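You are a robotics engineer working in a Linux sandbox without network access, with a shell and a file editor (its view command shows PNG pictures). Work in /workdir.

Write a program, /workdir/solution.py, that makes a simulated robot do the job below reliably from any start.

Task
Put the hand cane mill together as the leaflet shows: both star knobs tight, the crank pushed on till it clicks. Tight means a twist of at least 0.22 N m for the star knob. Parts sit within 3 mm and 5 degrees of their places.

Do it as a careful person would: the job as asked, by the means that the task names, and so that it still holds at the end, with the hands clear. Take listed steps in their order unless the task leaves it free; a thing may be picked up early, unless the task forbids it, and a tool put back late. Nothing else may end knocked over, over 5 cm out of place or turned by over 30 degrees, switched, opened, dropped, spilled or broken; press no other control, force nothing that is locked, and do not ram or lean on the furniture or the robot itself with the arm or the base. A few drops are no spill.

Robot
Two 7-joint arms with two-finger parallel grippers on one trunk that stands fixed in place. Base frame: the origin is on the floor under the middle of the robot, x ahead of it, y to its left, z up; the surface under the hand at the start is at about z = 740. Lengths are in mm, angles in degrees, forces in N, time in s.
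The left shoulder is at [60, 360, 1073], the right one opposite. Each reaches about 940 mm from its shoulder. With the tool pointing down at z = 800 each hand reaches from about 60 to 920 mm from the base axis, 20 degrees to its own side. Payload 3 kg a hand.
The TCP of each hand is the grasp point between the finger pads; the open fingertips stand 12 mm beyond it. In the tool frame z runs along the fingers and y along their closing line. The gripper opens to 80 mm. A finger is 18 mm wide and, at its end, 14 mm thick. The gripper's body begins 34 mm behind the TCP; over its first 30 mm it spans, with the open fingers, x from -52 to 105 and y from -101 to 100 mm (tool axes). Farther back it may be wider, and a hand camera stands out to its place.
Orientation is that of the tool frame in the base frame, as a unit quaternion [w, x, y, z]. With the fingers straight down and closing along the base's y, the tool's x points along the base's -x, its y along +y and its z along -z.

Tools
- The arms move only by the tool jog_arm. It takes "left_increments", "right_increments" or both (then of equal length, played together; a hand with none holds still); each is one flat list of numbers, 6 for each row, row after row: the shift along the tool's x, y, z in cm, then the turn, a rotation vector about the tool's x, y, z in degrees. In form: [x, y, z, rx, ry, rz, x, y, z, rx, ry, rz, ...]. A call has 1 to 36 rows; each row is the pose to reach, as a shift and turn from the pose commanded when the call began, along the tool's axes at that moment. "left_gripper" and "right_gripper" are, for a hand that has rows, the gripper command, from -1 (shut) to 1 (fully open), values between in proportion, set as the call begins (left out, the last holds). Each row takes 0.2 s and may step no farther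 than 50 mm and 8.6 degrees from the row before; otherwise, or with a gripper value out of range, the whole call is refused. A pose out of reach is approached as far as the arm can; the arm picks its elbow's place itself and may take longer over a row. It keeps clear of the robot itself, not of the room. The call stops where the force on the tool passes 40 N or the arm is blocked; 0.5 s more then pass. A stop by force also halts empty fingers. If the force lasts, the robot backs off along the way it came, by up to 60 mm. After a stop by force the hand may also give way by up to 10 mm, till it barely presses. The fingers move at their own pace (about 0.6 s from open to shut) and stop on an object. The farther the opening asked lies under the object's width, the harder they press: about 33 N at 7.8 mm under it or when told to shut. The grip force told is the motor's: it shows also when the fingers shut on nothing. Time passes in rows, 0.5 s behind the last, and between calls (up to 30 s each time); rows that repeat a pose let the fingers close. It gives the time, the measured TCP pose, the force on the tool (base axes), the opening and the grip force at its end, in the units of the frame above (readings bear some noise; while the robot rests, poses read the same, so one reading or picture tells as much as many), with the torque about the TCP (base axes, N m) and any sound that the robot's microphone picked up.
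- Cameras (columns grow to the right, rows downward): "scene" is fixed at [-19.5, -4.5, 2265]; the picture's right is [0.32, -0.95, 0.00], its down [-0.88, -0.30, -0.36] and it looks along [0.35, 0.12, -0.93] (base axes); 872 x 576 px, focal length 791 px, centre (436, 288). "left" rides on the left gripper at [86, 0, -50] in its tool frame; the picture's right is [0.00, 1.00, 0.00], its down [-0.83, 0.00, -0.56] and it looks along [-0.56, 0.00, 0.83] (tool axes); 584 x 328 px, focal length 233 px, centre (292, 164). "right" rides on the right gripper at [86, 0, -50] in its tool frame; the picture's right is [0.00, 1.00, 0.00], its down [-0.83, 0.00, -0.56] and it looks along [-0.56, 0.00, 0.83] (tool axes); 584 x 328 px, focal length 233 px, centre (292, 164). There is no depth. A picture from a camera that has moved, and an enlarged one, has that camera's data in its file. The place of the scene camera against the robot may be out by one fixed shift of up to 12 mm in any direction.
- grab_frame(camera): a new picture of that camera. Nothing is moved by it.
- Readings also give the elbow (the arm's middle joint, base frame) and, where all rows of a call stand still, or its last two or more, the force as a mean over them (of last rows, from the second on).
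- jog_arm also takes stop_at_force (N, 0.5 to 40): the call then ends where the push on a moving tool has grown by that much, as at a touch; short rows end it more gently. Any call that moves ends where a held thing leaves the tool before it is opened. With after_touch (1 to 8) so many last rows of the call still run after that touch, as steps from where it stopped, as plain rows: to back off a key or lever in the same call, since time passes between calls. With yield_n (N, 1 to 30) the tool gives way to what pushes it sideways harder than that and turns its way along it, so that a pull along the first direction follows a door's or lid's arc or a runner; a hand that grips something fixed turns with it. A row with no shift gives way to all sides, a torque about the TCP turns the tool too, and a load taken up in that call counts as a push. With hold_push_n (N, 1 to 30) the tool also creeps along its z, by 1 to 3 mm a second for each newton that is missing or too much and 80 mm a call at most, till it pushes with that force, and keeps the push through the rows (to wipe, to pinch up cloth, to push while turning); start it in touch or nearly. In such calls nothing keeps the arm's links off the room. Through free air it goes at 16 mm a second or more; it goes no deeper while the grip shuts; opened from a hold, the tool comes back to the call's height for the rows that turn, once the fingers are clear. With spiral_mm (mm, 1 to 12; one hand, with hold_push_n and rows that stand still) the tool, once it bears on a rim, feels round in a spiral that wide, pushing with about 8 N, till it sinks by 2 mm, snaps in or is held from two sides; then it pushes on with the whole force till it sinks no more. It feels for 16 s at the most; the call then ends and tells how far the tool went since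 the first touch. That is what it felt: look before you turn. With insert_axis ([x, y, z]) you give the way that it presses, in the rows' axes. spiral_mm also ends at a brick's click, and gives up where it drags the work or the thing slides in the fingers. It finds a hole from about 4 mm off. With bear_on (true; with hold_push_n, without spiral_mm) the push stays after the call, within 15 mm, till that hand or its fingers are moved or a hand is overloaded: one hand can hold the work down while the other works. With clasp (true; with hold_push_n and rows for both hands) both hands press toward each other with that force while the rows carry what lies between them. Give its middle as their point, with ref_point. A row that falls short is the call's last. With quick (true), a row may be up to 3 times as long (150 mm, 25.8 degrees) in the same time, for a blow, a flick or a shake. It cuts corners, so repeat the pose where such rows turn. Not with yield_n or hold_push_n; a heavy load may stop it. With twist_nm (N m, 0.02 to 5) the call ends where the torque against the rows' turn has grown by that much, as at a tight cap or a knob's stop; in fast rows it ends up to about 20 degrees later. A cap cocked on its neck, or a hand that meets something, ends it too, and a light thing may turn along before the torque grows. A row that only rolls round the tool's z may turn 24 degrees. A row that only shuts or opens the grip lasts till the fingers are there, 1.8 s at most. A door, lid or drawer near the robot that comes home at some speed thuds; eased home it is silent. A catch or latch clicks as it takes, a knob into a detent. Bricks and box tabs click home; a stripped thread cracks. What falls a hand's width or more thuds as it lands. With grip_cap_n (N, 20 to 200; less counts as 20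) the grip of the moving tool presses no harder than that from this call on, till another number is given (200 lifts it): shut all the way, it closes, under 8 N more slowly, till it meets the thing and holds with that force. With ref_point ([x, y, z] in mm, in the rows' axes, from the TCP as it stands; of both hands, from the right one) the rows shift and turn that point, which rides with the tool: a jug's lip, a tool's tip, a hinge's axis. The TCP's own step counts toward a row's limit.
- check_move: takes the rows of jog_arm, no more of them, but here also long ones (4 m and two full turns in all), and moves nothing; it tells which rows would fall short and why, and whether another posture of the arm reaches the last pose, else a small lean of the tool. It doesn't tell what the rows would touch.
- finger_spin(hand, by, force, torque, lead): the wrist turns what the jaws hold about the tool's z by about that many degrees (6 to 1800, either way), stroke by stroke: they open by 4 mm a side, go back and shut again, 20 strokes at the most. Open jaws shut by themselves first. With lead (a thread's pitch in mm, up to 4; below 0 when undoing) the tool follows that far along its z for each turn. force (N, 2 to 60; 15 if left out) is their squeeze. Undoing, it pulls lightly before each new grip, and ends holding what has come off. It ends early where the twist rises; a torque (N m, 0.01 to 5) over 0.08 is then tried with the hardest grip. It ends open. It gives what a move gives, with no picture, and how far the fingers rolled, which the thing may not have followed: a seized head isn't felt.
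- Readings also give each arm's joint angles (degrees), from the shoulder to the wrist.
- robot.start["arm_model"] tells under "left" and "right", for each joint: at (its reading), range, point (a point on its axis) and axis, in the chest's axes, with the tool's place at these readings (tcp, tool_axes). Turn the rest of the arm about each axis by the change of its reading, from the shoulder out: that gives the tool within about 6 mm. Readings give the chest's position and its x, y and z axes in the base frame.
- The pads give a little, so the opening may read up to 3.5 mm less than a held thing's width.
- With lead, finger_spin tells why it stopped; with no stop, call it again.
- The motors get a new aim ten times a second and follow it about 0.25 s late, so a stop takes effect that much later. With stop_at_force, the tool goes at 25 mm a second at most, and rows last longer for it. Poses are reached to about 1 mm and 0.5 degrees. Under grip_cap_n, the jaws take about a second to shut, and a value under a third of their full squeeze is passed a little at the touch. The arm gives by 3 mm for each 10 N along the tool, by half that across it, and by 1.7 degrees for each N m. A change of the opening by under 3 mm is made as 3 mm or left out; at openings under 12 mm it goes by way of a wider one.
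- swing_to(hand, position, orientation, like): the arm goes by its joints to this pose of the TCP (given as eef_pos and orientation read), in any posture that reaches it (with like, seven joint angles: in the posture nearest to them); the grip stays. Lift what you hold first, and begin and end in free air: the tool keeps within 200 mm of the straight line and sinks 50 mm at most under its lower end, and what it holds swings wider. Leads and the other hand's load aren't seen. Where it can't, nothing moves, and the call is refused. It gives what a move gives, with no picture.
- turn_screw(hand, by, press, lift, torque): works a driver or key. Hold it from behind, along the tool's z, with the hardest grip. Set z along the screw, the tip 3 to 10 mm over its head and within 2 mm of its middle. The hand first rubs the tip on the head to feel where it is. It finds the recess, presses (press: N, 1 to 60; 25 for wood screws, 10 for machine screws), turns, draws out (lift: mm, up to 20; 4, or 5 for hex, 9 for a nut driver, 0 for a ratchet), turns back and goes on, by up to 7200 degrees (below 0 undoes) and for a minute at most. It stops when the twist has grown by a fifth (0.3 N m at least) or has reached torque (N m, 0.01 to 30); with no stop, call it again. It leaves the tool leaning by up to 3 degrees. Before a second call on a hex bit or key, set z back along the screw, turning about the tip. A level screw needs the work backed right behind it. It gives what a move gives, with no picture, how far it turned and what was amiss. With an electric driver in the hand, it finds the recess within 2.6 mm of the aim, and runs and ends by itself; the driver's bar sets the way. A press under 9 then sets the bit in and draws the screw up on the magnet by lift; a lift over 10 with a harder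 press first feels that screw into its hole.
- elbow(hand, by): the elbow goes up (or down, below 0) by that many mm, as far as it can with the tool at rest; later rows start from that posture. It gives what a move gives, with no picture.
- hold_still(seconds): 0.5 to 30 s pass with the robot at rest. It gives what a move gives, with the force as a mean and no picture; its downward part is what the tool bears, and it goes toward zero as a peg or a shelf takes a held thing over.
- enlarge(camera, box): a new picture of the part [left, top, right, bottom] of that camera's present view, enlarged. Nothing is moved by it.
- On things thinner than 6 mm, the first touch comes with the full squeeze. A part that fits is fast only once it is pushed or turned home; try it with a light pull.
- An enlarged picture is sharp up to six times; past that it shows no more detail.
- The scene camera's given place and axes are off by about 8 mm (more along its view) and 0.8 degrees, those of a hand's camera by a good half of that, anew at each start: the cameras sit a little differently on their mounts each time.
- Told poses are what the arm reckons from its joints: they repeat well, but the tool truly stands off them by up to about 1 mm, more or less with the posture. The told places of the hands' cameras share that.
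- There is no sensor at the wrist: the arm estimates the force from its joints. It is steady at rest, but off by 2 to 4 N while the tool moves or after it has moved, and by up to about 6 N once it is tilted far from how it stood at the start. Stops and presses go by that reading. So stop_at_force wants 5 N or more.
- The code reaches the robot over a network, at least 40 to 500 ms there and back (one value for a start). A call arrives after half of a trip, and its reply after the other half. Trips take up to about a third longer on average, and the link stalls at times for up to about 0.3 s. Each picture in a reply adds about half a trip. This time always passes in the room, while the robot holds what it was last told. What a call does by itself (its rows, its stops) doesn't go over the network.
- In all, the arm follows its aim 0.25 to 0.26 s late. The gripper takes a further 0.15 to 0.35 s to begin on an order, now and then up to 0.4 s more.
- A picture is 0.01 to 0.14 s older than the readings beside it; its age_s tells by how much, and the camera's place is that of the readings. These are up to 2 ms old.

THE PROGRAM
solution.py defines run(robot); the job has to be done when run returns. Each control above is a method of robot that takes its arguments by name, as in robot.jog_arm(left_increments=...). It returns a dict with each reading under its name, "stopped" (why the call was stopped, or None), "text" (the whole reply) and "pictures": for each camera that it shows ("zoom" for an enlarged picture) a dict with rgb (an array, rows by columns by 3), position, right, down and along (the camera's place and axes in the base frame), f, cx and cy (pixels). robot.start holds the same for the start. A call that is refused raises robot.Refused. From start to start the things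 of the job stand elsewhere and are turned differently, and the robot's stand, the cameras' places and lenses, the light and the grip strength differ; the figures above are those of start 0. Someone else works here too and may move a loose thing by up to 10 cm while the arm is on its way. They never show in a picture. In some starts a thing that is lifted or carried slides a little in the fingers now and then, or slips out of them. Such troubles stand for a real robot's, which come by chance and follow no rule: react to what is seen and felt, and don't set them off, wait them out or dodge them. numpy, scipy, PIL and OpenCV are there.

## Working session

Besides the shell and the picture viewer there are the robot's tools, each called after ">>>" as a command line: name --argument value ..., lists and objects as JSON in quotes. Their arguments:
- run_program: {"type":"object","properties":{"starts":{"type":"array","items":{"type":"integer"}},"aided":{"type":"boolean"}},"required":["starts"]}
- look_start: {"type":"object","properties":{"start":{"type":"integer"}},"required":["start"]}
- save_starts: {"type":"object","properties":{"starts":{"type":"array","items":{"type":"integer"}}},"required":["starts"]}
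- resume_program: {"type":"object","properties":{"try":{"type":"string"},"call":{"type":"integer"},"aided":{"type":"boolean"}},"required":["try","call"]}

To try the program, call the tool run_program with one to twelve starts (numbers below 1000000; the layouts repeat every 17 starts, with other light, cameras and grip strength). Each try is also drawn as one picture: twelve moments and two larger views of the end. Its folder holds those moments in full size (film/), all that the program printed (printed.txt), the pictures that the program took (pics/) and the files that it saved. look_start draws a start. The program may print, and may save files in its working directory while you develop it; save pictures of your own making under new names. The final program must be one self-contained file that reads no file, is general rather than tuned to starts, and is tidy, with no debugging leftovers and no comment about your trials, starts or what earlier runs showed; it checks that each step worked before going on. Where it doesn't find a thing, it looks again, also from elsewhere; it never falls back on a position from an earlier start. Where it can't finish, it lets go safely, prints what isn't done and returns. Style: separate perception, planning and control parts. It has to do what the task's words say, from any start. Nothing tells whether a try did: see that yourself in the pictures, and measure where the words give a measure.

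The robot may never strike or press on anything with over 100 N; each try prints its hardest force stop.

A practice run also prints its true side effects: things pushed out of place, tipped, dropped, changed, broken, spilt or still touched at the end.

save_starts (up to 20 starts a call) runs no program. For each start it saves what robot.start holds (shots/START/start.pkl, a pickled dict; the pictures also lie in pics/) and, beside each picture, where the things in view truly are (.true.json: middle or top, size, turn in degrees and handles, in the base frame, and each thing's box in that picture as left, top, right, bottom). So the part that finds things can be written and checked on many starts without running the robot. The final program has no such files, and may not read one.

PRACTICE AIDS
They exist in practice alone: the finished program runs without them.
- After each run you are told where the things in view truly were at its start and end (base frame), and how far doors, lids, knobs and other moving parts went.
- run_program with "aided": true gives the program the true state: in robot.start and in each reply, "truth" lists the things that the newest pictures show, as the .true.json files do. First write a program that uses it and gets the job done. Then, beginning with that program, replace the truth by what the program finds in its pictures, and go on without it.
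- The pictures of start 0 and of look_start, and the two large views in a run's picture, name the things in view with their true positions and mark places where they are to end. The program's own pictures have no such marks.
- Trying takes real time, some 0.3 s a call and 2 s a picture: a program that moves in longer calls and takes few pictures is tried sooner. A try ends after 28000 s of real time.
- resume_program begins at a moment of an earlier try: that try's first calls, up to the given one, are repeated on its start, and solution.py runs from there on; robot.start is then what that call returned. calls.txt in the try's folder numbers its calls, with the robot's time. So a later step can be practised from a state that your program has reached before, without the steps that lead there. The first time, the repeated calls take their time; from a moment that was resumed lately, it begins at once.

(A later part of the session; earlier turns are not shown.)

```bash
cd /workdir && cat src/45_plan.py src/60_arm.py
```

```text
class Linkage:
    """The joints of one arm."""

    def __init__(self, start, hand):
        model = start["arm_model"][hand]
        chest = pose_from_axes(start["chest position"], start["chest axes"])
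        self.zero = np.array(model["at"])
        self.low, self.high = np.transpose(model["range"])
        self.points = apply(chest, model["point"])
        self.axes = unit(np.array(model["axis"]) @ chest[:3, :3].T)
        self.tool = chest @ pose_from_axes(model["tcp"], model["tool_axes"])
        self.shoulder = self.points[0]

    def forward(self, joints):
        """The tool's pose, and a point on each joint's axis and its direction."""
        pose, points, axes = np.eye(4), [], []
        for point, axis, angle in zip(self.points, self.axes, joints - self.zero):
            points.append(apply(pose, point))
            axes.append(pose[:3, :3] @ axis)
            joint = turn(*axis * angle)
            joint[:3, 3] = point - apply(joint, point)
            pose = pose @ joint
        return pose @ self.tool, np.array(points), np.array(axes)

    def bearing(self, pose):
        """Direction and distance of a pose from the shoulder, seen from above."""
        x, y, _ = pose[:3, 3] - self.shoulder
        return np.degrees(np.arctan2(y, x)), np.hypot(x, y)

    def strain(self, goal):
        """The cost of a pose for the arm: high near the ends of its joints, infinite out of reach."""
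        joints = self.posture(goal)
        if joints is None:
            return np.inf
        shares = (2 * joints - self.low - self.high) / (self.high - self.low)
        return 10 * (shares ** 10).sum() + 20 * shares[2] ** 2

    def posture(self, goal):
        """Joint angles, with the elbow up, that bring the tool to a pose; None if there are none."""
        if np.linalg.norm(apply(goal, (0, 0, -207)) - self.shoulder) > 810:
            return None
        joints = np.array([self.bearing(goal)[0] * self.axes[0, 2], 15, 0, 110, 0, 55, 0])
        roll = heading(inverse(self.forward(joints)[0]) @ goal) * np.sign(self.axes[6] @ self.tool[:3, 2])
        middle = (self.low[6] + self.high[6]) / 2
        joints[6] = (roll - middle + 180) % 360 - 180 + middle
        freedom = np.array([1, 1, 0.3, 1, 1, 1, 1])
        for _ in range(25):
            joints = np.clip(joints, self.low + 6, self.high - 6)
            tool, points, axes = self.forward(joints)
            rotation = cv2.Rodrigues(goal[:3, :3] @ tool[:3, :3].T)[0].ravel()
            error = np.r_[(goal[:3, 3] - tool[:3, 3]) / 300, rotation]
            if np.linalg.norm(error) < 0.005:
                return joints
            jacobian = np.vstack([np.cross(axes, tool[:3, 3] - points).T / 300, axes.T]) * freedom
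            step = freedom * (jacobian.T @ np.linalg.solve(jacobian @ jacobian.T + 1e-3 * np.eye(6), error))
            joints = joints + np.degrees(step / max(1, abs(step).max() / 0.5))
        return None

    def solid(self, joints):
        """A generous shape of the arm."""
        points = self.forward(joints)[1][[0, 3, 5, 6]]
        links = zip([self.shoulder - (0, 0, 330), *points], points)
        return Shape([Piece(np.vstack([a + 85 * BALL, b + 85 * BALL])) for a, b in links]), np.eye(4)

    def wrist_room(self, tool, solids):
        """The least gap between the wrist or the forearm and the table or some solids."""
        _, points, axes = self.forward(self.posture(tool))
        wrist, forearm = points[5], points[3] - points[5]
        balls = wrist + np.array([70 * axes[5], -70 * axes[5], *np.outer((0, 0.2, 0.4), forearm)])
        gaps = [shape.cloud.query(apply(inverse(pose), balls))[0].min() for shape, pose in solids]
        return min([balls[:, 2].min() - TABLE, *gaps]) - 58

    def aloft(self, pose):
        """A pose with the tool straight down, high over a given one and near enough to swing freely."""
        angle, distance = self.bearing(pose)
        place = apply(shift(*self.shoulder[:2]) @ turn(z=angle), (np.clip(distance, 330, 560), 0, TABLE + 340))
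        poses = {spin: shift(*place) @ turn(z=heading(pose @ turn(z=90)) - 90 + spin) @ DOWN for spin in (0, -40, 40)}
        return poses[min(poses, key=lambda spin: self.strain(poses[spin]) + abs(spin) / 20)]

    def way_across(self, joints, start, goal):
        """Poses from start to goal on an arc about the shoulder, turning the way that the wrist can."""
        final = self.posture(goal)
        if final is None:
            raise Setback("the place is out of the arm's reach")

        def closing(pose):
            return heading(pose @ turn(z=90))

        headings = np.unwrap([closing(self.forward(between)[0]) for between in np.linspace(joints, final, 9)], period=360)
        spin = closing(goal) - closing(start)
        spin += 360 * np.round((headings[-1] - headings[0] - spin) / 360)
        first, last = (np.array([*self.bearing(pose), pose[2, 3]]) for pose in (start, goal))
        count = int(max(apart(start, goal)[0] / 36, abs(spin) / 7.5)) + 1
        way = []
        for share in np.linspace(0, 1, count + 1):
            angle, distance, height = first + share * (last - first)
            pose = turn(z=spin * share) @ blend(start, turn(z=-spin) @ goal, share)
            pose[:3, 3] = apply(shift(*self.shoulder[:2]) @ turn(z=angle), (distance, 0, height))
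            way.append(pose)
        return way


def room(shape, pose, solids, enough=12.0):
    """The least gap between a shape and some others, counted only up to what is enough."""
    least = enough
    for other, place in solids:
        relative = inverse(pose) @ place
        if shape.clearance(apply(relative, [other.middle]))[0] < other.radius + least:
            least = shape.least_clearance(apply(relative, other.wires), least)
            least = other.least_clearance(apply(inverse(relative), shape.wires), least)
    return least


def at_height(pose, height):
    return shift(z=height - pose[2, 3]) @ pose


def lean(tool):
    """The angle of the tool from straight down."""
    return np.degrees(np.arccos(np.clip(-tool[2, 2], -1, 1)))


def route(linkage, joints, start, goal, carried, solids):
    """A way up, across and down on which the carried shapes, given in the tool's axes, pass over everything."""
    def clear(pose):
        return all(room(shape, pose @ within, solids, 20) >= 20 for shape, within in carried)

    across = linkage.way_across(joints, start, goal)
    lowest = max(min(start[2, 3], goal[2, 3]), TABLE + 60 + 4 * max(lean(start), lean(goal)))
    for height in lowest + np.arange(0, 450, 20):
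        way = [at_height(pose, max(height, pose[2, 3])) for pose in across]
        if all(clear(pose) for pose in way):
            return [way[0], *way, way[-1], goal]
    raise Setback("there is no free way")


TIGHT = 1.5
HOVER = 65.0


def workable(tool, opening):
    """Whether the hand can come straight down to a pose as far as the table is concerned."""
    return (lean(tool) < 62 and abs(tool[2, 1]) < 0.3
            and HAND_BODY.bottom(tool) > TABLE + 3 and fingers_shape(opening).bottom(tool) > TABLE + 0.8)


def crowding(opening, tool, solids):
    """The cost of bringing the hand straight down to a pose; infinite where it would touch something."""
    least = 12.0
    for height in (0, 12, 30, 60):
        least = room(hand_shape(opening), shift(z=height) @ tool, solids, least) if least >= TIGHT else 0
    return 24 / least if least >= TIGHT else np.inf


def release_height(seat, tool, opening, solids, gap=TIGHT):
    """How far over a seat the hand has to stop; infinite if that is more than the part may slide."""
    free = (height for height in np.arange(0, seat.slide + 1, 1.5)
            if room(hand_shape(opening), shift(z=height) @ tool, solids, TIGHT) >= gap)
    return next(free, np.inf)


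def openings(grip):
    return [round(np.clip(grip.width + spare, 13, 80)) for spare in (14, 7)]


def awkwardness(pose, grip):
    return grip.play + lean(pose @ grip.pose) / 8


def more_upright(thing):
    """The resting poses in which a thing is clearly more upright than it is now."""
    uprightness = max(twin[2, 2] for twin in thing.kind.twins(thing.pose))
    return [rest for rest in thing.kind.rests if rest[2, 2] > uprightness + (0.01 if uprightness > 0.7 else 0.5)]


def landings(kind, rest, grip):
    """The poses at the table's origin in which a hand with this grip can let go of a part so that it
    settles as in a resting pose, each with the angle by which it has to tip for that."""
    found = []
    for twin in kind.twins(rest):
        tool = twin @ grip.pose
        if abs(tool[2, 1]) < 0.1 and lean(tool) < 80:
            for slant in (0, -3, 3, -6, 6, -9, 9, -12, 12, -15, 15, -18, 18):
                pose = shift(z=TABLE) @ kind.shape.grounded(tool @ turn(y=slant) @ inverse(grip.pose))
                if workable(pose @ grip.pose, openings(grip)[0]):
                    found.append((pose, abs(slant)))
                    break
    return found


@dataclass
class Hold:
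    """A way for the hand to be at a part: the part's pose, the opening of the free fingers, and the cost."""
    pose: np.ndarray
    opening: float
    cost: float


@dataclass
class Transfer:
    """Which hand takes a thing how, and where it lets go: in a seat, or else on the table."""
    thing: Thing
    hand: str
    grip: Grip
    take: Hold
    leave: Hold
    seat: Seat = None

    @property
    def cost(self):
        return self.take.cost + self.leave.cost


def cheapest(options):
    return min((option for option in options if option and np.isfinite(option.cost)), key=lambda option: option.cost, default=None)


class Planner:
    """Chooses hands, grips and places from what is known of the scene."""

    def __init__(self, scene, linkages):
        self.scene = scene
        self.linkages = linkages

    def strain(self, hand, tool, lift=HOVER):
        linkage = self.linkages[hand]
        return sum(linkage.strain(shift(z=height) @ tool) for height in (0, lift))

    def vantages(self, hand, thing):
        """Up to three poses on different sides from which a hand's camera shows most of a thing, the best first."""
        solids, rated = self.scene.solids(thing), []
        for angle in range(0, 360, 30):
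            for height in (110, 170, 230):
                tool = shift(*thing.middle) @ turn(z=angle) @ shift(56 - 0.6 * height, 0, height) @ DOWN
                if (np.isfinite(strain := self.strain(hand, tool)) and self.linkages[hand].wrist_room(tool, solids) > 20
                        and room(hand_shape(80), tool, self.scene.solids() + self.scene.strangers, 22) >= 22):
                    merit = share_in_sight(apply(tool, (86, 0, -50)), thing, solids) - strain / 100 - height / 2000
                    rated.append((merit, tool))
                    break
        chosen = []
        for _, tool in sorted(rated, key=lambda entry: -entry[0]):
            if all(apart(tool, other)[1] > 80 for other in chosen):
                chosen.append(tool)
        return chosen[:3]

    def table_hold(self, hand, poses, grip, solids):
        """The best way to take a grip on a part, or let go of it, at one of some poses."""
        wide, narrow = openings(grip)
        options = []
        for pose in poses:
            tool = pose @ grip.pose
            if (workable(tool, wide) and np.isfinite(strain := self.strain(hand, tool))
                    and self.linkages[hand].wrist_room(tool, solids) > 3):
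                cost, opening = crowding(wide, tool, solids), wide
                if cost > 4:
                    cost, opening = min((cost, wide), (crowding(narrow, tool, solids) + 2, narrow))
                doubt = 12 - room(hand_shape(wide), tool, self.scene.strangers)
                options.append(Hold(pose, opening, strain + cost + doubt / 3 + awkwardness(pose, grip)))
        return cheapest(options)

    def seat_hold(self, hand, seat, grip, solids):
        """The best way to let go of a part in its seat, or as near over it as the hand can get."""
        opening = openings(grip)[1]
        options = []
        for pose in seat.entries(self.scene):
            tool = pose @ grip.pose
            if lean(tool) < 45 and np.isfinite(strain := self.strain(hand, tool, seat.stations[0][2])):
                options.append(Hold(pose, opening, strain + release_height(seat, tool, opening, solids) / 10))
        return cheapest(options)

    def fitters(self, seat, solids):
        return [hand for hand in self.linkages if any(self.seat_hold(hand, seat, grip, solids) for grip in FITTING_GRIPS[seat.kind])]

    def fitting(self, thing, seat, solids):
        """The best way to bring a part from the table to a seat with one grip."""
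        options = []
        for hand, grip in itertools.product(self.linkages, FITTING_GRIPS[thing.kind]):
            take = self.table_hold(hand, thing.kind.twins(thing.pose), grip, solids)
            leave = take and self.seat_hold(hand, seat, grip, solids)
            options.append(leave and Transfer(thing, hand, grip, take, leave, seat))
        return cheapest(options)

    def free_spots(self, thing, hands, most=8):
        """Open places on the table within easy reach of some hands."""
        spots = np.array(list(itertools.product(range(300, 800, 30), range(-600, 630, 30), [TABLE])))
        usable = self.scene.table.clearance(spots) < -max(110, 40 + thing.kind.shape.radius)
        for hand in hands:
            usable &= abs(np.linalg.norm((spots - self.linkages[hand].shoulder)[:, :2], axis=1) - 560) < 170
        spots = spots[usable]
        taken = np.vstack([apply(pose, shape.wires[::3]) for shape, pose in self.scene.solids() + self.scene.strangers])
        free = cKDTree(taken[:, :2]).query(spots[:, :2])[0]
        merit = np.minimum(free, 125 + thing.kind.shape.radius / 2) - 0.05 * np.linalg.norm(spots - thing.middle, axis=1)
        return spots[np.argsort(-merit)[:most]]

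    def takes(self, thing, rest, grips, solids, most=6):
        """The best few ways for any hand to take a thing so that it can be left in a resting pose."""
        kind, poses = thing.kind, thing.kind.twins(thing.pose)
        efforts = {}
        for grip in grips:
            usable = [pose for pose in poses if workable(pose @ grip.pose, openings(grip)[0])]
            if usable and (slants := [slant for _, slant in landings(kind, rest, grip)]):
                efforts[grip] = min(slants) / 3, min(awkwardness(pose, grip) for pose in usable)
        found = []
        for grip in sorted(efforts, key=lambda grip: sum(efforts[grip])):
            if len(found) >= most and sum(efforts[grip]) + 3 > found[0][0]:
                break
            if room(hand_shape(openings(grip)[0]), grip.pose, [(kind.shape, np.eye(4))], 2) > 0.5:
                for hand in self.linkages:
                    if hold := self.table_hold(hand, poses, grip, solids):
                        found.append((hold.cost + efforts[grip][0], hold, hand, grip))
                found.sort(key=lambda entry: entry[0])
        return [entry[1:] for entry in found[:most]]

    def shifts(self, thing, rest, grips, fitters):
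        """Ways to leave a part in the open, each with the pose in which it comes to rest there."""
        kind, solids = thing.kind, self.scene.solids(thing)
        for take, hand, grip in self.takes(thing, rest, grips, solids):
            for spot in self.free_spots(thing, [hand] if hand in fitters else [hand, *fitters[:1]]):
                options = []
                for angle, (landing, slant) in itertools.product(range(0, 360, 30), landings(kind, rest, grip)):
                    place = shift(*spot[:2]) @ turn(z=angle) @ shift(*-apply(rest, kind.shape.middle)[:2])
                    if room(kind.shape, place @ landing, solids, 20) >= 20:
                        if leave := self.table_hold(hand, [place @ landing], grip, solids):
                            leave.cost += slant / 3 + apart(leave.pose, take.pose)[1] / 90
                            options.append((Transfer(thing, hand, grip, take, leave), place @ shift(z=TABLE) @ rest))
                yield from sorted(options, key=lambda option: option[0].cost)[:6]

    def is_handy(self, thing, seat, solids):
        """Whether a part lies so that it is easy to fit, or else to set more upright."""
        kind = thing.kind
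        if transfer := self.fitting(thing, seat, solids):
            return transfer.take.cost < 8
        return any(self.takes(thing, rest, MOVING_GRIPS[kind], solids, 1) for rest in more_upright(thing))

    def moving(self, thing, seat=None, roughly=False):
        """A way to put a part down in the open; if a seat is given, so that it is nearer to being fitted."""
        kind, solids = thing.kind, self.scene.solids(thing)
        fitters = self.fitters(seat, solids) if seat else []
        grips = rough_grips(thing) if roughly else FITTING_GRIPS[kind] + MOVING_GRIPS[kind]
        as_it_lies = kind.shape.grounded(shift(*-thing.pose[:3, 3]) @ thing.pose)
        if not seat:
            return next(self.shifts(thing, as_it_lies, grips, fitters), [None])[0]
        for rest in [as_it_lies] if roughly else [*more_upright(thing), as_it_lies]:
            first = None
            for transfer, settled in itertools.islice(self.shifts(thing, rest, grips, fitters), 30 * bool(fitters)):
                if self.is_handy(Thing(kind, settled), seat, solids):
                    return transfer
                first = first or transfer
            if first and rest is not as_it_lies:
                return first
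        return None

    def clearing(self, thing, seat):
        """A way to move the loose part that is most in the hand's way, at a thing or at its seat."""
        seat_free = self.fitters(seat, self.scene.solids(thing))
        if not seat_free and not self.fitters(seat, [other.solid for other in self.scene.things if not other.loose]):
            raise Setback(f"no hand can get at the place of the {thing.kind.name}")
        place = thing.middle if seat_free else seat.entries(self.scene)[0][:3, 3]

        def distance(other):
            return np.linalg.norm((apply(other.pose, other.kind.shape.wires) - place)[:, :2], axis=1).min()

        others = [other for other in self.scene.things if other.loose and other is not thing and distance(other) < 125]
        others.sort(key=lambda other: distance(other) / (other.middle[2] - TABLE))
        return next(filter(None, (self.moving(other, roughly=roughly) for roughly in (False, True) for other in others)), None)

    def next_transfer(self, seats):
        """What to do next towards filling some seats of one kind."""
        things = self.scene.loose(seats[0].kind)
        if not things:
            raise Setback(f"no {seats[0].kind.name} is to be seen")
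        direct = {(thing, seat): self.fitting(thing, seat, self.scene.solids(thing)) for thing in things for seat in seats}

        def cost(pair):
            return direct[pair].cost if direct[pair] else 50

        pairings = [list(zip(some, order)) for some in itertools.permutations(things) for order in itertools.permutations(seats)]
        pair = min(min(pairings, key=lambda pairing: sum(map(cost, pairing))), key=cost)
        transfer = direct[pair] or self.moving(*pair) or self.clearing(*pair) or self.moving(*pair, roughly=True)
        if not transfer:
            raise Setback(f"no hand can get at the {seats[0].kind.name}")
        return transfer


# =============================================================================
# Control
# =============================================================================

TOUCH = 8.0
SHUT = 0.4


class Arm:
    """One arm with its gripper and camera. It keeps track of its pose and of what it holds."""

    def __init__(self, robot, hand):
        self.robot = robot
        self.hand = hand
        self.linkage = Linkage(robot.start, hand)
        self.camera = Camera(robot, hand)
        self.reply = robot.start
        self.pose = self.measured
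        self.lens = inverse(self.pose) @ View(robot.start["pictures"][hand], np.eye(4)).told
        self.held = None
        self.within = np.eye(4)
        outward = np.sign(self.linkage.shoulder[1])
        self.rest = shift(*self.linkage.shoulder + (40, 330 * outward, 60)) @ turn(z=60 * outward) @ DOWN

    def reading(self, name):
        return np.array(self.reply[f"{self.hand}_{name}"])

    @property
    def measured(self):
        pose = shift(*self.reading("eef_pos"))
        pose[:3, :3] = Rotation.from_quat(np.roll(self.reading("orientation"), -1)).as_matrix()
        return pose

    @property
    def joints(self):
        return self.reading("joint angles")

    @property
    def opening(self):
        return round(float(self.reading("grip_width")), 1)

    @property
    def solids(self):
        return [self.linkage.solid(self.joints), (hand_shape(round(self.opening)), self.pose)]

    def call(self, control, **arguments):
        try:
            self.reply = getattr(self.robot, control)(**arguments)
        except self.robot.Refused as refusal:
            raise Setback(f"the {self.hand} arm refused a move: {refusal}") from refusal
        self.pose = self.measured
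        if self.held:
            self.held.pose = self.pose @ self.within
            if self.opening <= SHUT:
                thing, self.held = self.held, None
                raise Mislaid(thing, "slipped out of the fingers")
        return self.reply["stopped"] or ""

    def heard(self, *sounds):
        return any(sound in (self.reply.get("heard") or "") for sound in sounds)

    def is_at(self, pose, distance, angle):
        return np.less(apart(self.pose, pose), (distance, angle)).all()

    def jog(self, poses, stride=40.0, opening=None, **options):
        """Takes the tool through some poses and tells why it was stopped, if it was."""
        rows = []
        for start, end in zip([self.pose, *poses], poses):
            count = int(max(np.divide(apart(start, end), (stride, 8)))) + 1
            rows += [blend(start, end, (k + 1) / count) for k in range(count)]
        if opening is not None:
            options[f"{self.hand}_gripper"] = opening / 40 - 1
        batch = list(itertools.takewhile(lambda row: apart(self.pose, row)[1] < 170, rows[:36]))
        increments = np.array([unscrew(inverse(self.pose) @ row) for row in batch]) * [0.1, 0.1, 0.1, 1, 1, 1]
        stopped = self.call("jog_arm", **{f"{self.hand}_increments": increments.ravel().tolist()}, **options)
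        if stopped or len(batch) == len(rows) or not self.is_at(batch[-1], 30, 6):
            return stopped
        return self.jog(rows[len(batch):], stride * 1.1, **options)

    def move(self, poses, stride=40.0, opening=None):
        """A move through free air."""
        stopped = self.jog(poses, stride, opening)
        if stopped or not self.is_at(poses[-1], 6, 3):
            raise Setback(f"the {self.hand} hand did not arrive: {stopped or 'out of reach'}")

    def feel(self, poses, stride=5.0, force=TOUCH):
        """A slow move that ends at a touch. Tells how far short of its end it stayed."""
        stopped = self.jog(poses, stride, stop_at_force=force)
        short = apart(self.pose, poses[-1])[0]
        return short if stopped or short > 5 else 0.0

    def aim(self, pose, axis):
        """Brings the held part to a pose, most exactly across the axis along which it is to go on."""
        self.feel([pose @ inverse(self.within)] * 2)
        for _ in range(4):
            error = (pose - self.held.pose)[:3, 3]
            error -= axis * (error @ axis)
            if np.linalg.norm(error) < 0.45:
                return
            self.feel([shift(*error) @ self.pose])

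    def slide(self, point, axis, stride, force=TOUCH):
        """Moves the held part along an axis till it is level with a point. Tells how much of the way is left."""
        self.feel([shift(*axis * self.way_left(point, axis)) @ self.pose], stride, force)
        return self.way_left(point, axis)

    def way_left(self, point, axis):
        return (point - self.held.pose[:3, 3]) @ axis

    def spiral(self, axis, radius):
        """Feels round for the opening on whose rim the held part bears."""
        self.jog([self.pose] * 3, hold_push_n=TOUCH, spiral_mm=radius, insert_axis=(axis @ self.pose[:3, :3]).tolist())

    def swing(self, pose):
        """A move by the joints high over the table, which leaves the arm in an easy posture.
        Where the robot finds no such way, the hand first goes a part of it on an arc."""
        orientation = np.roll(Rotation.from_matrix(pose[:3, :3]).as_quat(), 1)
        for _ in range(8):
            try:
                return self.call("swing_to", hand=self.hand, position=pose[:3, 3].tolist(),
                                 orientation=orientation.tolist(), like=self.linkage.posture(pose).tolist())
            except Setback:
                self.move(self.linkage.way_across(self.joints, self.pose, pose)[:10])
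                self.raise_elbow()

    def raise_elbow(self):
        if abs(self.joints[2]) > 25:
            self.call("elbow", hand=self.hand, by=300)

    def grasp(self, thing, grip):
        """Shuts the fingers and tells whether they hold something of the expected width."""
        soft = thing.kind is BUFFER
        self.jog([self.pose], opening=0, grip_cap_n=20 if soft else 200)
        if max(grip.width - grip.play - (10 if soft else 4.5), SHUT) < self.opening < grip.width + grip.play + 3:
            x, _, z = (inverse(self.pose) @ thing.pose @ grip.pose)[:3, 3]
            self.held, self.within = thing, shift(x, 0, z) @ inverse(grip.pose)
        return self.held is not None

    def spin(self, angle, twist):
        """Turns a knob along its thread. Tells why that was stopped, if it was."""
        self.held = None
        return self.call("finger_spin", hand=self.hand, by=angle, force=15, torque=twist, lead=float(np.sign(angle) * PITCH))

    def release(self, opening):
        self.held = None
        self.jog([self.pose], opening=opening)

    def look(self, spot=None, radius=None):
        """A view of the hand's camera and, where that helps, an enlarged one round a spot."""
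        view = self.camera.view()
        self.pose = view.told @ inverse(self.lens)
        if self.held:
            self.held.pose = self.pose @ self.within
        view.blockers = [(fingers_shape(self.opening), self.pose)]
        close = view if spot is None else self.camera.close_up(view, spot, radius)
        return [view] if close is view else [view, close]
```

```bash
cd /workdir && cat src/70_job.py; cat dev/hooks.py dev/debug.py dev/build.sh dev/lib.py
```

```text
# =============================================================================
# Job
# =============================================================================

ATTEMPTS = 20
TWIST = 0.3


class Job:
    def __init__(self, robot):
        self.arms = {hand: Arm(robot, hand) for hand in ("left", "right")}
        self.scene = Scene(robot)
        self.planner = Planner(self.scene, {hand: arm.linkage for hand, arm in self.arms.items()})
        self.filled = {}
        self.fastened = set()
        self.transfer = None

    def arm_solids(self):
        return [solid for arm in self.arms.values() for solid in arm.solids]

    # Getting about

    def travel(self, arm, goal, opening=None):
        for other in self.arms.values():
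            if other is not arm:
                self.park(other)
        if arm.is_at(arm.rest, 20, 10):
            arm.swing(arm.linkage.aloft(goal))
        self.carry(arm, goal, opening)
        arm.raise_elbow()

    def carry(self, arm, goal, opening=None):
        carried = [(hand_shape(round(opening or arm.opening)), np.eye(4))]
        if arm.held:
            carried.append((arm.held.kind.shape, arm.within))
        way = route(arm.linkage, arm.joints, arm.pose, goal, carried, self.scene.solids(arm.held) + self.scene.strangers)
        arm.move(way, opening=opening)

    def park(self, arm):
        if not arm.is_at(arm.rest, 20, 10):
            self.carry(arm, arm.linkage.aloft(arm.pose))
            arm.swing(arm.rest)

    def park_both(self):
        for arm in self.arms.values():
            self.park(arm)

    # Finding things

    def prepare(self):
        for _ in range(3):
            self.park_both()
            self.scene.take_stock(self.arm_solids())
            if self.scene.frame and all(self.calibrate(arm) for arm in self.arms.values()):
                return
        raise Setback("the mill's frame is not to be seen")

    def calibrate(self, arm):
        """Finds the error of a hand's camera by looking at the frame from three sides."""
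        frame, views = self.scene.frame, []
        facing = arm.linkage.bearing(frame.pose)[0]
        for angle, opening in ((-80, 70), (0, 40), (80, 16)):
            self.travel(arm, shift(*frame.pose[:3, 3]) @ turn(z=facing + angle) @ shift(-30, 0, 225) @ DOWN, opening)
            views += arm.look()
        correction, pose = calibrate(views, search(views[1:2], FRAME, frame.pose, 40, 6).pose)
        if likeness(views, FRAME, pose) < FAIR_MATCH:
            return False
        arm.camera.correction = correction
        self.scene.align(pose)
        return True

    def walk_round(self, kind, spot):
        """Wide and close views of a hand camera from several sides of a spot, the freest last."""
        dummy = Thing(kind, shift(*spot - kind.shape.middle))
        arms = sorted(self.arms.values(), key=lambda arm: arm.linkage.bearing(dummy.pose)[1])
        arm, poses = max(((arm, self.planner.vantages(arm.hand, dummy)) for arm in arms), key=lambda pair: len(pair[1]))
        looks = []
        for pose in reversed(poses):
            self.travel(arm, pose, 80)
            looks.append(arm.look(spot, kind.shape.radius + 25))
        return [look[0] for look in looks], [look[-1] for look in looks]

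    def examine(self, kind, spot):
        """Works out how a part lies at a spot, and tells whether it is there."""
        homes = [seat.homes(self.scene)[0] for seat in self.open_seats() if seat.kind is kind]
        near = [home for home in homes if np.linalg.norm(Thing(kind, home).spot - spot) < 40]
        _, views = self.walk_round(kind, spot)
        return bool(views) and self.scene.identify(views, kind, spot, near)

    def hunt(self, kind):
        """Looks for a missing part with the hand cameras, first where it was last and then all over the table."""
        last = self.scene.last_seen.get(kind, self.scene.frame.middle)
        grid = np.array(list(itertools.product((450, 720), (-450, -150, 150, 450), [TABLE + 20])))
        for place in [np.array([*last[:2], TABLE + 20]), *sorted(grid, key=lambda point: np.linalg.norm(point - last))]:
            views, _ = self.walk_round(kind, place)
            if views and any(self.examine(kind, spot) for spot in self.scene.leads(views, kind)):
                return
        raise Setback(f"a {kind.name} is nowhere to be seen")

    def make_sure_of(self, thing):
        self.scene.forget(thing)
        self.examine(thing.kind, thing.spot)

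    def account_for(self, kind):
        """Brings the scene up to date, till it is known how all parts of a kind lie."""
        self.scene.refresh(self.arm_solids())
        if any(self.scene.missing([part]) for part in FITTING_GRIPS):
            self.park_both()
            self.scene.refresh(self.arm_solids())
        for thing in self.scene.loose(kind):
            if thing.disturbed:
                self.make_sure_of(thing)
        for _ in self.scene.missing(family_of(kind)):
            if self.scene.missing([kind]):
                self.hunt(kind)

    # Handling parts

    def take(self, arm, transfer):
        """Picks a part up; tells whether it lay as the plan took it to."""
        thing, grip, hold = transfer.thing, transfer.grip, transfer.take
        thing.pose = hold.pose
        self.travel(arm, shift(z=HOVER) @ hold.pose @ grip.pose, hold.opening)
        views = arm.look(thing.middle, thing.kind.shape.radius + 12)
        seen = self.scene.inspect(views, thing)
        if seen.score < max(FAIR_MATCH, min(0.6 * thing.score, CLEAR_MATCH)):
            raise Mislaid(thing, "is no longer as it was")
        if seen.kind is not thing.kind:
            for like in [thing, *self.scene.loose(seen.kind)]:
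                self.scene.forget(like)
            self.scene.things.append(seen)
            return False
        thing.pose = hold.pose = seen.pose
        tool = thing.pose @ grip.pose
        for other in self.scene.things:
            if other.loose and other is not thing and room(hand_shape(hold.opening), tool, [other.solid], 12) < 12:
                self.scene.touch_up(views[:1], other)
        if np.isinf(crowding(hold.opening, tool, self.scene.solids(thing))):
            return False
        above = shift(z=HOVER) @ tool
        if arm.feel([above, tool]) > 2 or not arm.grasp(thing, grip):
            arm.release(hold.opening)
            raise Mislaid(thing, "was not where the fingers reached for it")
        arm.move([shift(z=6) @ tool, above], 15)
        return True

    def sight(self, arm):
        """Measures how the held part sits in the fingers. Gives the views, or none if they don't show it."""
        thing = arm.held
        views = arm.look(thing.middle, thing.kind.shape.radius + 8)
        seen = held_pose(views, thing, arm.pose, arm.opening, self.scene.solids(thing))
        if seen.score < FAIR_MATCH:
            return []
        thing.pose, arm.within = seen.pose, inverse(arm.pose) @ seen.pose
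        return views

    def put_down(self, arm, grip, hold):
        thing, tool = arm.held, hold.pose @ grip.pose
        self.travel(arm, shift(z=45) @ tool)
        seen = self.sight(arm) and grip.play < ROUGH
        if seen and workable(true := hold.pose @ inverse(arm.within), hold.opening):
            tool = true
        arm.feel([shift(z=30) @ tool, shift(z=-1) @ tool], 3)
        arm.release(hold.opening)
        thing.disturbed = not seen or hold.pose[2, 2] < 0.999 or not in_place(thing.pose, [hold.pose])
        thing.pose = hold.pose
        arm.move([shift(z=HOVER) @ tool], 20)

    def guide(self, arm, start, end):
        """Moves the held part straight from one pose to another, feeling for the way where it catches."""
        axis = unit((end - start)[:3, 3])
        arm.aim(start, axis)
        for radius in (3, 5, None):
            left = arm.slide(end[:3, 3], axis, 5 if apart(start, end)[0] > 30 else 2.5)
            if left < 3:
                return
            if radius:
                arm.spiral(axis, radius)
        raise Setback(f"the {arm.held.kind.name} stuck {left:.0f} mm short of where it was to go")

    def bring_home(self, arm, transfer, way_out):
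        """Takes the held part from station to station into its seat, and notes the way out."""
        base, seat, thing = self.scene.fitted(transfer.seat.base), transfer.seat, transfer.thing
        place = inverse(base.pose) @ transfer.leave.pose
        self.travel(arm, base.pose @ shift(*seat.stations[0]) @ place @ inverse(arm.within))
        for here, there in zip(seat.stations, seat.stations[1:]):
            way_out.insert(0, arm.pose)
            views = self.sight(arm)
            tool, solids = transfer.leave.pose @ inverse(arm.within), self.scene.solids(thing)
            if not views or np.isinf(release_height(seat, tool, transfer.leave.opening, solids, gap=-0.5)):
                raise Setback(f"the {thing.kind.name} does not sit in the fingers as it should")
            if there is seat.stations[-1] and seat.slide:
                there = (0, 0, min(release_height(seat, tool, transfer.leave.opening, solids), seat.slide) or -1)
            origin = self.scene.remeasure(views, base)
            self.guide(arm, origin @ shift(*here) @ place, origin @ shift(*there) @ place)

    def screw_on(self, arm, home):
        """Spins the held knob down its stud till it is tight on the bridge. One that binds early is taken off again."""
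        knob, start = arm.held, arm.pose
        stopped = next(filter(None, (arm.spin(1800, TWIST) for _ in range(5))), "")
        if "torque" not in stopped:
            raise Mislaid(knob, "did not take the thread")
        if (arm.pose @ arm.within - home)[2, 3] > 2.5:
            arm.spin(-360 * (1 + max((start - arm.pose)[2, 3], 0) / PITCH) // 2, 2 * TWIST)
            raise Mislaid(knob, "bound on its thread")

    def push_on(self, arm, home):
        """Pushes the held crank on till it snaps, then draws the roller back to the middle of its play."""
        axis = home[:3, 1]
        for force in (30, 36):
            arm.slide(home[:3, 3] + 28 * axis, axis, 1.5, force)
            if arm.heard("snap", "click"):
                arm.feel([shift(*-2 * axis) @ arm.pose] * 3)
                if not arm.heard("pop"):
                    return
        raise Setback("the crank did not click")

    def insert(self, arm, transfer):
        seat, thing, way_out = transfer.seat, transfer.thing, []
        try:
            self.bring_home(arm, transfer, way_out)
            if fasten := {KNOB: self.screw_on, CRANK: self.push_on}.get(thing.kind):
                fasten(arm, transfer.leave.pose)
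                self.fastened.add(seat)
        except Setback:
            if arm.held and way_out:
                arm.feel(way_out, force=25)
            raise
        arm.release(transfer.leave.opening)
        thing.pose = seat.homes(self.scene)[0]
        rise = max(TABLE + ABOVE_ALL + 25 - arm.pose[2, 3], 40)
        arm.move([arm.pose @ shift(z=-5), arm.pose @ shift(z=-rise)], 15)
        self.check(arm, seat, thing)

    def check(self, arm, seat, thing):
        """Looks whether a part is in its seat, if need be from other sides."""
        for pose in [None, *self.planner.vantages(arm.hand, thing)]:
            if pose is not None:
                self.travel(arm, pose, 80)
            views = arm.look(thing.middle, thing.kind.shape.radius + 8)
            if self.scene.confirm(views, thing, seat.homes(self.scene)):
                return self.fill(seat, thing)
        raise Mislaid(thing, "is not to be seen in its place")

    def fill(self, seat, thing):
        thing.loose, self.filled[seat] = False, thing
        if thing.kind not in (PAN, KNOB, CRANK):
            thing.pose = seat.homes(self.scene)[0]

    # The steps

    def open_seats(self):
        """The empty seats of the first step that is not done."""
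        return next(filter(None, ([seat for seat in step if seat not in self.filled] for step in LEAFLET_STEPS)), [])

    def advance(self, seats):
        """Does the next thing towards filling some seats."""
        kind = seats[0].kind
        self.account_for(kind)
        for seat, thing in itertools.product(seats, self.scene.loose(kind)):
            if any(in_place(twin, seat.homes(self.scene)) for twin in kind.twins(thing.pose)):
                if seat in self.fastened or kind not in (KNOB, CRANK):
                    return self.fill(seat, thing)
        self.transfer = transfer = self.planner.next_transfer(seats)
        arm = self.arms[transfer.hand]
        if transfer.thing.disturbed:
            self.make_sure_of(transfer.thing)
        elif not self.take(arm, transfer):
            return
        elif transfer.seat:
            self.insert(arm, transfer)
        else:
            self.put_down(arm, transfer.grip, transfer.leave)

    def recover(self):
        """Puts back what a hand still holds, and gets the arms out of the way."""
        for arm in self.arms.values():
            if arm.held:
                self.put_down(arm, self.transfer.grip, self.transfer.take)
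        self.park_both()

    def do_step(self, step):
        setback = None
        for _ in range(ATTEMPTS):
            try:
                if setback:
                    self.recover()
                self.advance(self.open_seats())
                setback = None
            except Setback as latest:
                setback = latest
                if isinstance(setback, Mislaid):
                    self.scene.forget(setback.thing)
            if all(seat in self.filled for seat in step):
                return
        raise setback or Setback(f"the {step[0].kind.name} could not be brought to hand")

    def assemble(self):
        self.prepare()
        while step := self.open_seats():
            self.do_step(step)

    def stand_clear(self):
        """Sets down whatever is still held and takes the hands away."""
        try:
            self.recover()
        except Setback:
            for arm in self.arms.values():
                with suppress(Setback):
                    if arm.held:
                        arm.feel([at_height(arm.pose, TABLE)])
                        arm.release(min(arm.opening + 12, 80))
                    arm.jog([at_height(arm.pose, TABLE + 340)], 15)


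def run(robot):
    job = Job(robot)
    try:
        job.assemble()
    except Setback as setback:
        print(f"Stopped: {setback}.")
    finally:
        job.stand_clear()
        undone = [seat.kind.name for step in LEAFLET_STEPS for seat in step if seat not in job.filled]
        print(f"Not fitted: {', '.join(undone)}." if undone else "The mill is put together.")
def _state(s,seats):
    _G.job=s; i=[k for k,x in enumerate(LEAFLET_STEPS) if seats[0] in x][0]
    if all(x in s.filled for x in seats): return
    s.__dict__.pop('prepare',None); _dump(s,f'state{i:02d}_c{_G.n}.pkl'); _log(f'==== STEP {i} {seats[0].kind.name} call {_G.n} t {_G.t}')
    if i>=_STOP: raise SystemExit('stop')
_wrap(Job,'do_step',_state)
_wrap(Job,'prepare',lambda s:setattr(_G,'job',s))
_wrap(Setback,'__init__',lambda s,*a:_log('!! SETBACK',*a))
_wrap(Scene,'take_stock',None,lambda r,b,s,*a:_log('stock',' '.join(f"{t.kind.name[:4]}{t.score*100:.0f}" for t in s.things),'strangers',[(_v(sh.middle[:2],0),round(sh.radius)) for sh,_ in s.strangers]))
_wrap(Scene,'refresh',lambda s,*a:list(s.things),lambda r,b,s,*a:[_log('refresh','gone' if t in b else 'new',t.kind.name,_v(t.middle,0),'%.2f'%t.score,'up',_v(t.pose[2,:3]),_tr(t)) for t in b+s.things if (t in b)!=(t in s.things)])
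_wrap(globals(),'calibrate',None,lambda r,b,views,fr:_log('calib',_v(unscrew(r[0]),2),'frame',_v(unscrew(r[1]),2),'score %.2f'%likeness(views,FRAME,r[1]),_shot('cal',views,[(FRAME.shape,r[1])],fr)))
_wrap(Scene,'inspect',None,lambda r,b,s,views,th:_log('inspect',th.kind.name[:6],'' if r.kind is th.kind else '->'+r.kind.name,'%.2f'%r.score,_d(th.pose,r.pose),_tr(r),_shot('insp',views,[r.solid],(s,th))))
_wrap(globals(),'held_pose',None,lambda r,b,views,th,tool,op,others:_log('held',th.kind.name[:6],'%.2f'%r.score,_v(unscrew(inverse(tool)@r.pose@inverse(th.pose)@tool)),_tr(r),_shot('held',views,[r.solid],(th,tool,others))))
_wrap(Scene,'remeasure',None,lambda r,b,s,views,th:_log('remeasure',th.kind.name[:6],r is not th.pose,_d(th.pose,r)))
_wrap(Scene,'touch_up',lambda s,v,th:th.pose,lambda r,b,s,views,th:_log('touch_up',th.kind.name[:6],_d(b,th.pose)))
_wrap(Scene,'confirm',lambda s,v,th,*a:th.pose,lambda r,b,s,views,th,*a:_log('confirm',th.kind.name[:6],r,'%.2f'%th.score,'vis %.2f'%share_in_sight(views[0].eye,th,s.solids(th)+views[0].blockers),_d(b,th.pose),_tr(th),_shot('conf',views,[th.solid],(s,th,b))))
_wrap(Scene,'leads',None,lambda r,b,s,views,kind:_log('leads',kind.name[:6],[_v(p,0) for p in r],_shot('leads',views,[],(s,kind))))
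_wrap(Scene,'identify',None,lambda r,b,s,views,kind,spot,g:_log('identify',kind.name[:6],_v(spot,0),r,*((s.things[-1].kind.name[:6],'%.2f'%s.things[-1].score,_v(s.things[-1].middle,0),'up',_v(s.things[-1].pose[2,:3],2),_tr(s.things[-1])) if r else ()),_shot('id',views,[s.things[-1].solid]*int(r),(s,kind,spot,g,r))))
_wrap(Planner,'next_transfer',None,lambda p,b,*a:_log('PLAN',p.thing.kind.name,p.hand,'seat' if p.seat else 'MOVE','from',_v(p.take.pose[:2,3],0),'to',_v(p.leave.pose[:3,3],0),'cost %.0f+%.0f'%(p.take.cost,p.leave.cost),'w',p.grip.width,'lean %.0f'%lean(p.take.pose@p.grip.pose)))


# ---------------- development hooks (not part of the final program) ----------------
import pickle as _pk, time as _tm, traceback as _tb, os as _os, io as _io, resource as _rs
cv2.setNumThreads(1)
np.set_printoptions(suppress=True, precision=2, linewidth=200)
class _G: log=None; n=0; pic=0; t=0; img=0; job=None; truth=None
def _log(*a):
    if _G.log is None: _G.log=open('log.txt','w',buffering=1)
    print(*a,file=_G.log)
def _v(x,d=1): return '['+' '.join(f'{v:.{d}f}' for v in np.ravel(x))+']'
class _Robot:
    def __init__(s,r): s._r=r; s.start=r.start; s.Refused=r.Refused
    def __getattr__(s,name):
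        def f(**kw):
            _G.n+=1
            try: r=getattr(s._r,name)(**kw)
            except s._r.Refused as e: _log(f'  {_G.n} {name} REFUSED',e); raise
            _G.t=r.get('time',_G.t); _G.truth=r.get('truth') or _G.truth
            if name not in('grab_frame','enlarge'):
                h=kw.get('hand') or ('left' if 'left_increments' in kw else 'right')
                inc=kw.get(h+'_increments',[]); opt={k.replace(h+'_',''):(round(v,2) if isinstance(v,float) else v) for k,v in kw.items() if not k.endswith('increments') and k not in('hand','position','orientation','like')}
                extra={k:v for k,v in r.items() if not k.startswith(('left_','right_','chest','text','truth','pictures','time')) and 'joints allow' not in k and not k.startswith('stopped in') and name!='elbow' and v is not None}
                _log(f"  {_G.n} {_G.t:.0f}s {h[0]} {name[:5]} n{len(inc)//6}",opt or '',_v(r[h+'_eef_pos']),'F',_v(r[h+'_force'],0),'M',_v(r[h+'_moment'],2),'w',r[h+'_grip_width'],'q',_v(r[h+'_joint angles'],0),('## '+str(extra).replace('the force on the tool changed by as much as was asked','TOUCH').replace('; the commanded pose is now the measured one','').replace('''; the commanded pose now lies on the row's line, as far along as the tool got''','')) if extra else '')
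            return r
        return f
_CONST={}
def _consts():
    if not _CONST:
        for k,v in list(globals().items()):
            if isinstance(v,Kind): _CONST['k'+v.name]=v; _CONST['s'+v.name]=v.shape
        for i,st in enumerate(LEAFLET_STEPS):
            for j,se in enumerate(st): _CONST[f'seat{i}_{j}']=se
    return _CONST
class _P(_pk.Pickler):
    def persistent_id(s,o):
        if isinstance(o,_Robot): return 'robot'
        if isinstance(o,(Kind,Shape,Seat)):
            for k,v in _consts().items():
                if v is o: return k
        if isinstance(o,Shape): return ('shape',[(p.corners,p.tint) for p in o.pieces],o.spacing)
        if isinstance(o,View): return ('view',cv2.imencode('.png',o.rgb)[1],o.told,o.pose,o.focal,o.centre,o.blockers)
        if isinstance(o,type) and o.__name__ in globals() and o.__module__==Shape.__module__: return ('class',o.__name__)
class _U(_pk.Unpickler):
    robot=None
    def persistent_load(s,k):
        if k=='robot': return s.robot
        if isinstance(k,str): return _consts()[k]
        if k[0]=='class': return globals()[k[1]]
        if k[0]=='shape': return Shape([Piece(*p) for p in k[1]],k[2])
        v=View.__new__(View); v.rgb=cv2.imdecode(k[1],1); v.told,v.pose,v.focal,v.centre,v.blockers=k[2:]; v.size=np.array(v.rgb.shape[1::-1]); return v
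def _dump(o,f): _P(open(f,'wb')).dump(o)
def _undump(f,robot=None): u=_U(open(f,'rb')); u.robot=robot; return u.load()
def _shot(tag,views,solids,data=None):
    _os.makedirs('dbg',exist_ok=True); _G.img+=1; ims=[]
    for v in views:
        im=v.rgb[:,:,::-1]; im=np.clip(im*max(1,100/im.mean()),0,255).astype(np.uint8)
        for sh,po in solids:
            for u,w in v.outline(sh,po,most=1500)[1]+.5: im[int(w),int(u)]=(255,0,255)
        cv2.putText(im,f'{_G.img} {tag}',(3,12),0,.45,(0,255,255)); ims.append(im)
    cv2.imwrite(f'dbg/{_G.img:03d}.jpg',np.hstack(ims),[1,88])
    if data is not None: _dump((views,data),f'dbg/{_G.img:03d}.pkl')
    return f'<{_G.img}>'
def _wrap(owner,name,before=None,after=None):
    d=owner if isinstance(owner,dict) else None
    if not (name in d if d else hasattr(owner,name)): return
    f=d[name] if d else getattr(owner,name)
    def g(*a,**k):
        b=before(*a,**k) if before else None
        r=f(*a,**k)
        if after: after(r,b,*a,**k)
        return r
    if d: d[name]=g
    else: setattr(owner,name,g)
def _d(a,b): return _v(unscrew(inverse(a)@b))
def _tr(th):
    c=[x for x in _G.truth or [] if x['name']==th.kind.name]
    if not c: return ''
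    x=min(c,key=lambda x:np.linalg.norm(x['centre']-th.middle)); return f"truth-est {_v(x['centre']-th.middle)} tilt {x['tilt']}"
def _hooks():
    exec(open('/workdir/dev/hooks.py').read(),globals())
_run=run
def run(robot):
    _hooks(); r=_Robot(robot); t0=_tm.time()
    try:
        if _RESUME:
            job=_undump(_RESUME,r); _G.job=job; _G.n=int(_RESUME.split('_c')[-1].split('.')[0])
            if _EXP: exec(open(_EXP).read(),{**globals(),'job':job,'robot':r})
            else:
                job.prepare=lambda:None; globals()['Job']=lambda r:job; _run(r)
        else: _run(r)
    except BaseException as e:
        _log(_tb.format_exc()); print('EXC',repr(e)[:300])
    print('filled',len(_G.job.filled),'cpu %.0f wall %.0f rss %d'%(_tm.process_time(),_tm.time()-t0,_rs.getrusage(0).ru_maxrss/1024))
#!/bin/bash
# build.sh final | build.sh [STOP] [RESUME_PKL] [EXP]
cd /workdir
cat src/*.py > solution.py
if [ "$1" != final ]; then
  cat dev/debug.py >> solution.py
  R=${2:+/workdir/$2}; X=${3:+/workdir/$3}
  echo "_STOP=${1:-99}; _RESUME='$R'; _EXP='$X'" >> solution.py
fi
python3 -c "exec(open('solution.py').read())"
import sys,glob,pickle,json,time,os; sys.path.insert(0,'/workdir/dev')
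from pv import load; from mont import mont
for f in sorted(glob.glob('/workdir/src/*.py')): exec(compile(open(f).read(),f,'exec'))
np.set_printoptions(suppress=True,precision=2,linewidth=170)
def draw(view,items,z=1,col=(255,0,255)):
    im=cv2.resize(view.rgb[:,:,::-1],None,fx=z,fy=z,interpolation=cv2.INTER_CUBIC)
    im=np.clip(im*max(1,100/im.mean()),0,255).astype(np.uint8)
    for shape,pose in items:
        for u,v in (view.outline(shape,pose,most=4000)[1]+.5)*z: im[int(v),int(u)]=col
    return im
def scene_pics(s):
    return [pickle.load(open(f,'rb')) for f in sorted(glob.glob(f'/workdir/runs/007_start{s}/p0*.pkl'))]
def truth(s): return json.load(open(f'/workdir/shots/{s}/pics/000_scene.true.json'))['things']

_dbg=open('/workdir/dev/debug.py').read(); exec(_dbg[:_dbg.index('_run=run')])
def dbg(run,i): return _undump(f"/workdir/runs/{run.replace('_','_start')}/dbg/{i:03d}.pkl")
def level(p,z): return shift(*p[:2,3],z)@turn(z=heading(p))
V=_v
import re
def entries(run,pat):
    for f in sorted(glob.glob(f'/workdir/runs/{run}_start*/log.txt')):
        r=f.split('/')[-2].replace('start','')
        for l in open(f):
            if re.match(pat,l) and (m:=re.search(r'<(\d+)>',l)): yield r,int(m[1]),l.strip()
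def picture(run,name):
    f=f"/workdir/runs/{run.replace('_','_start')}/pics/{name}"; j=json.load(open(f+'.json')); j['rgb']=cv2.imread(f+'.png')[:,:,::-1].copy(); return j
```

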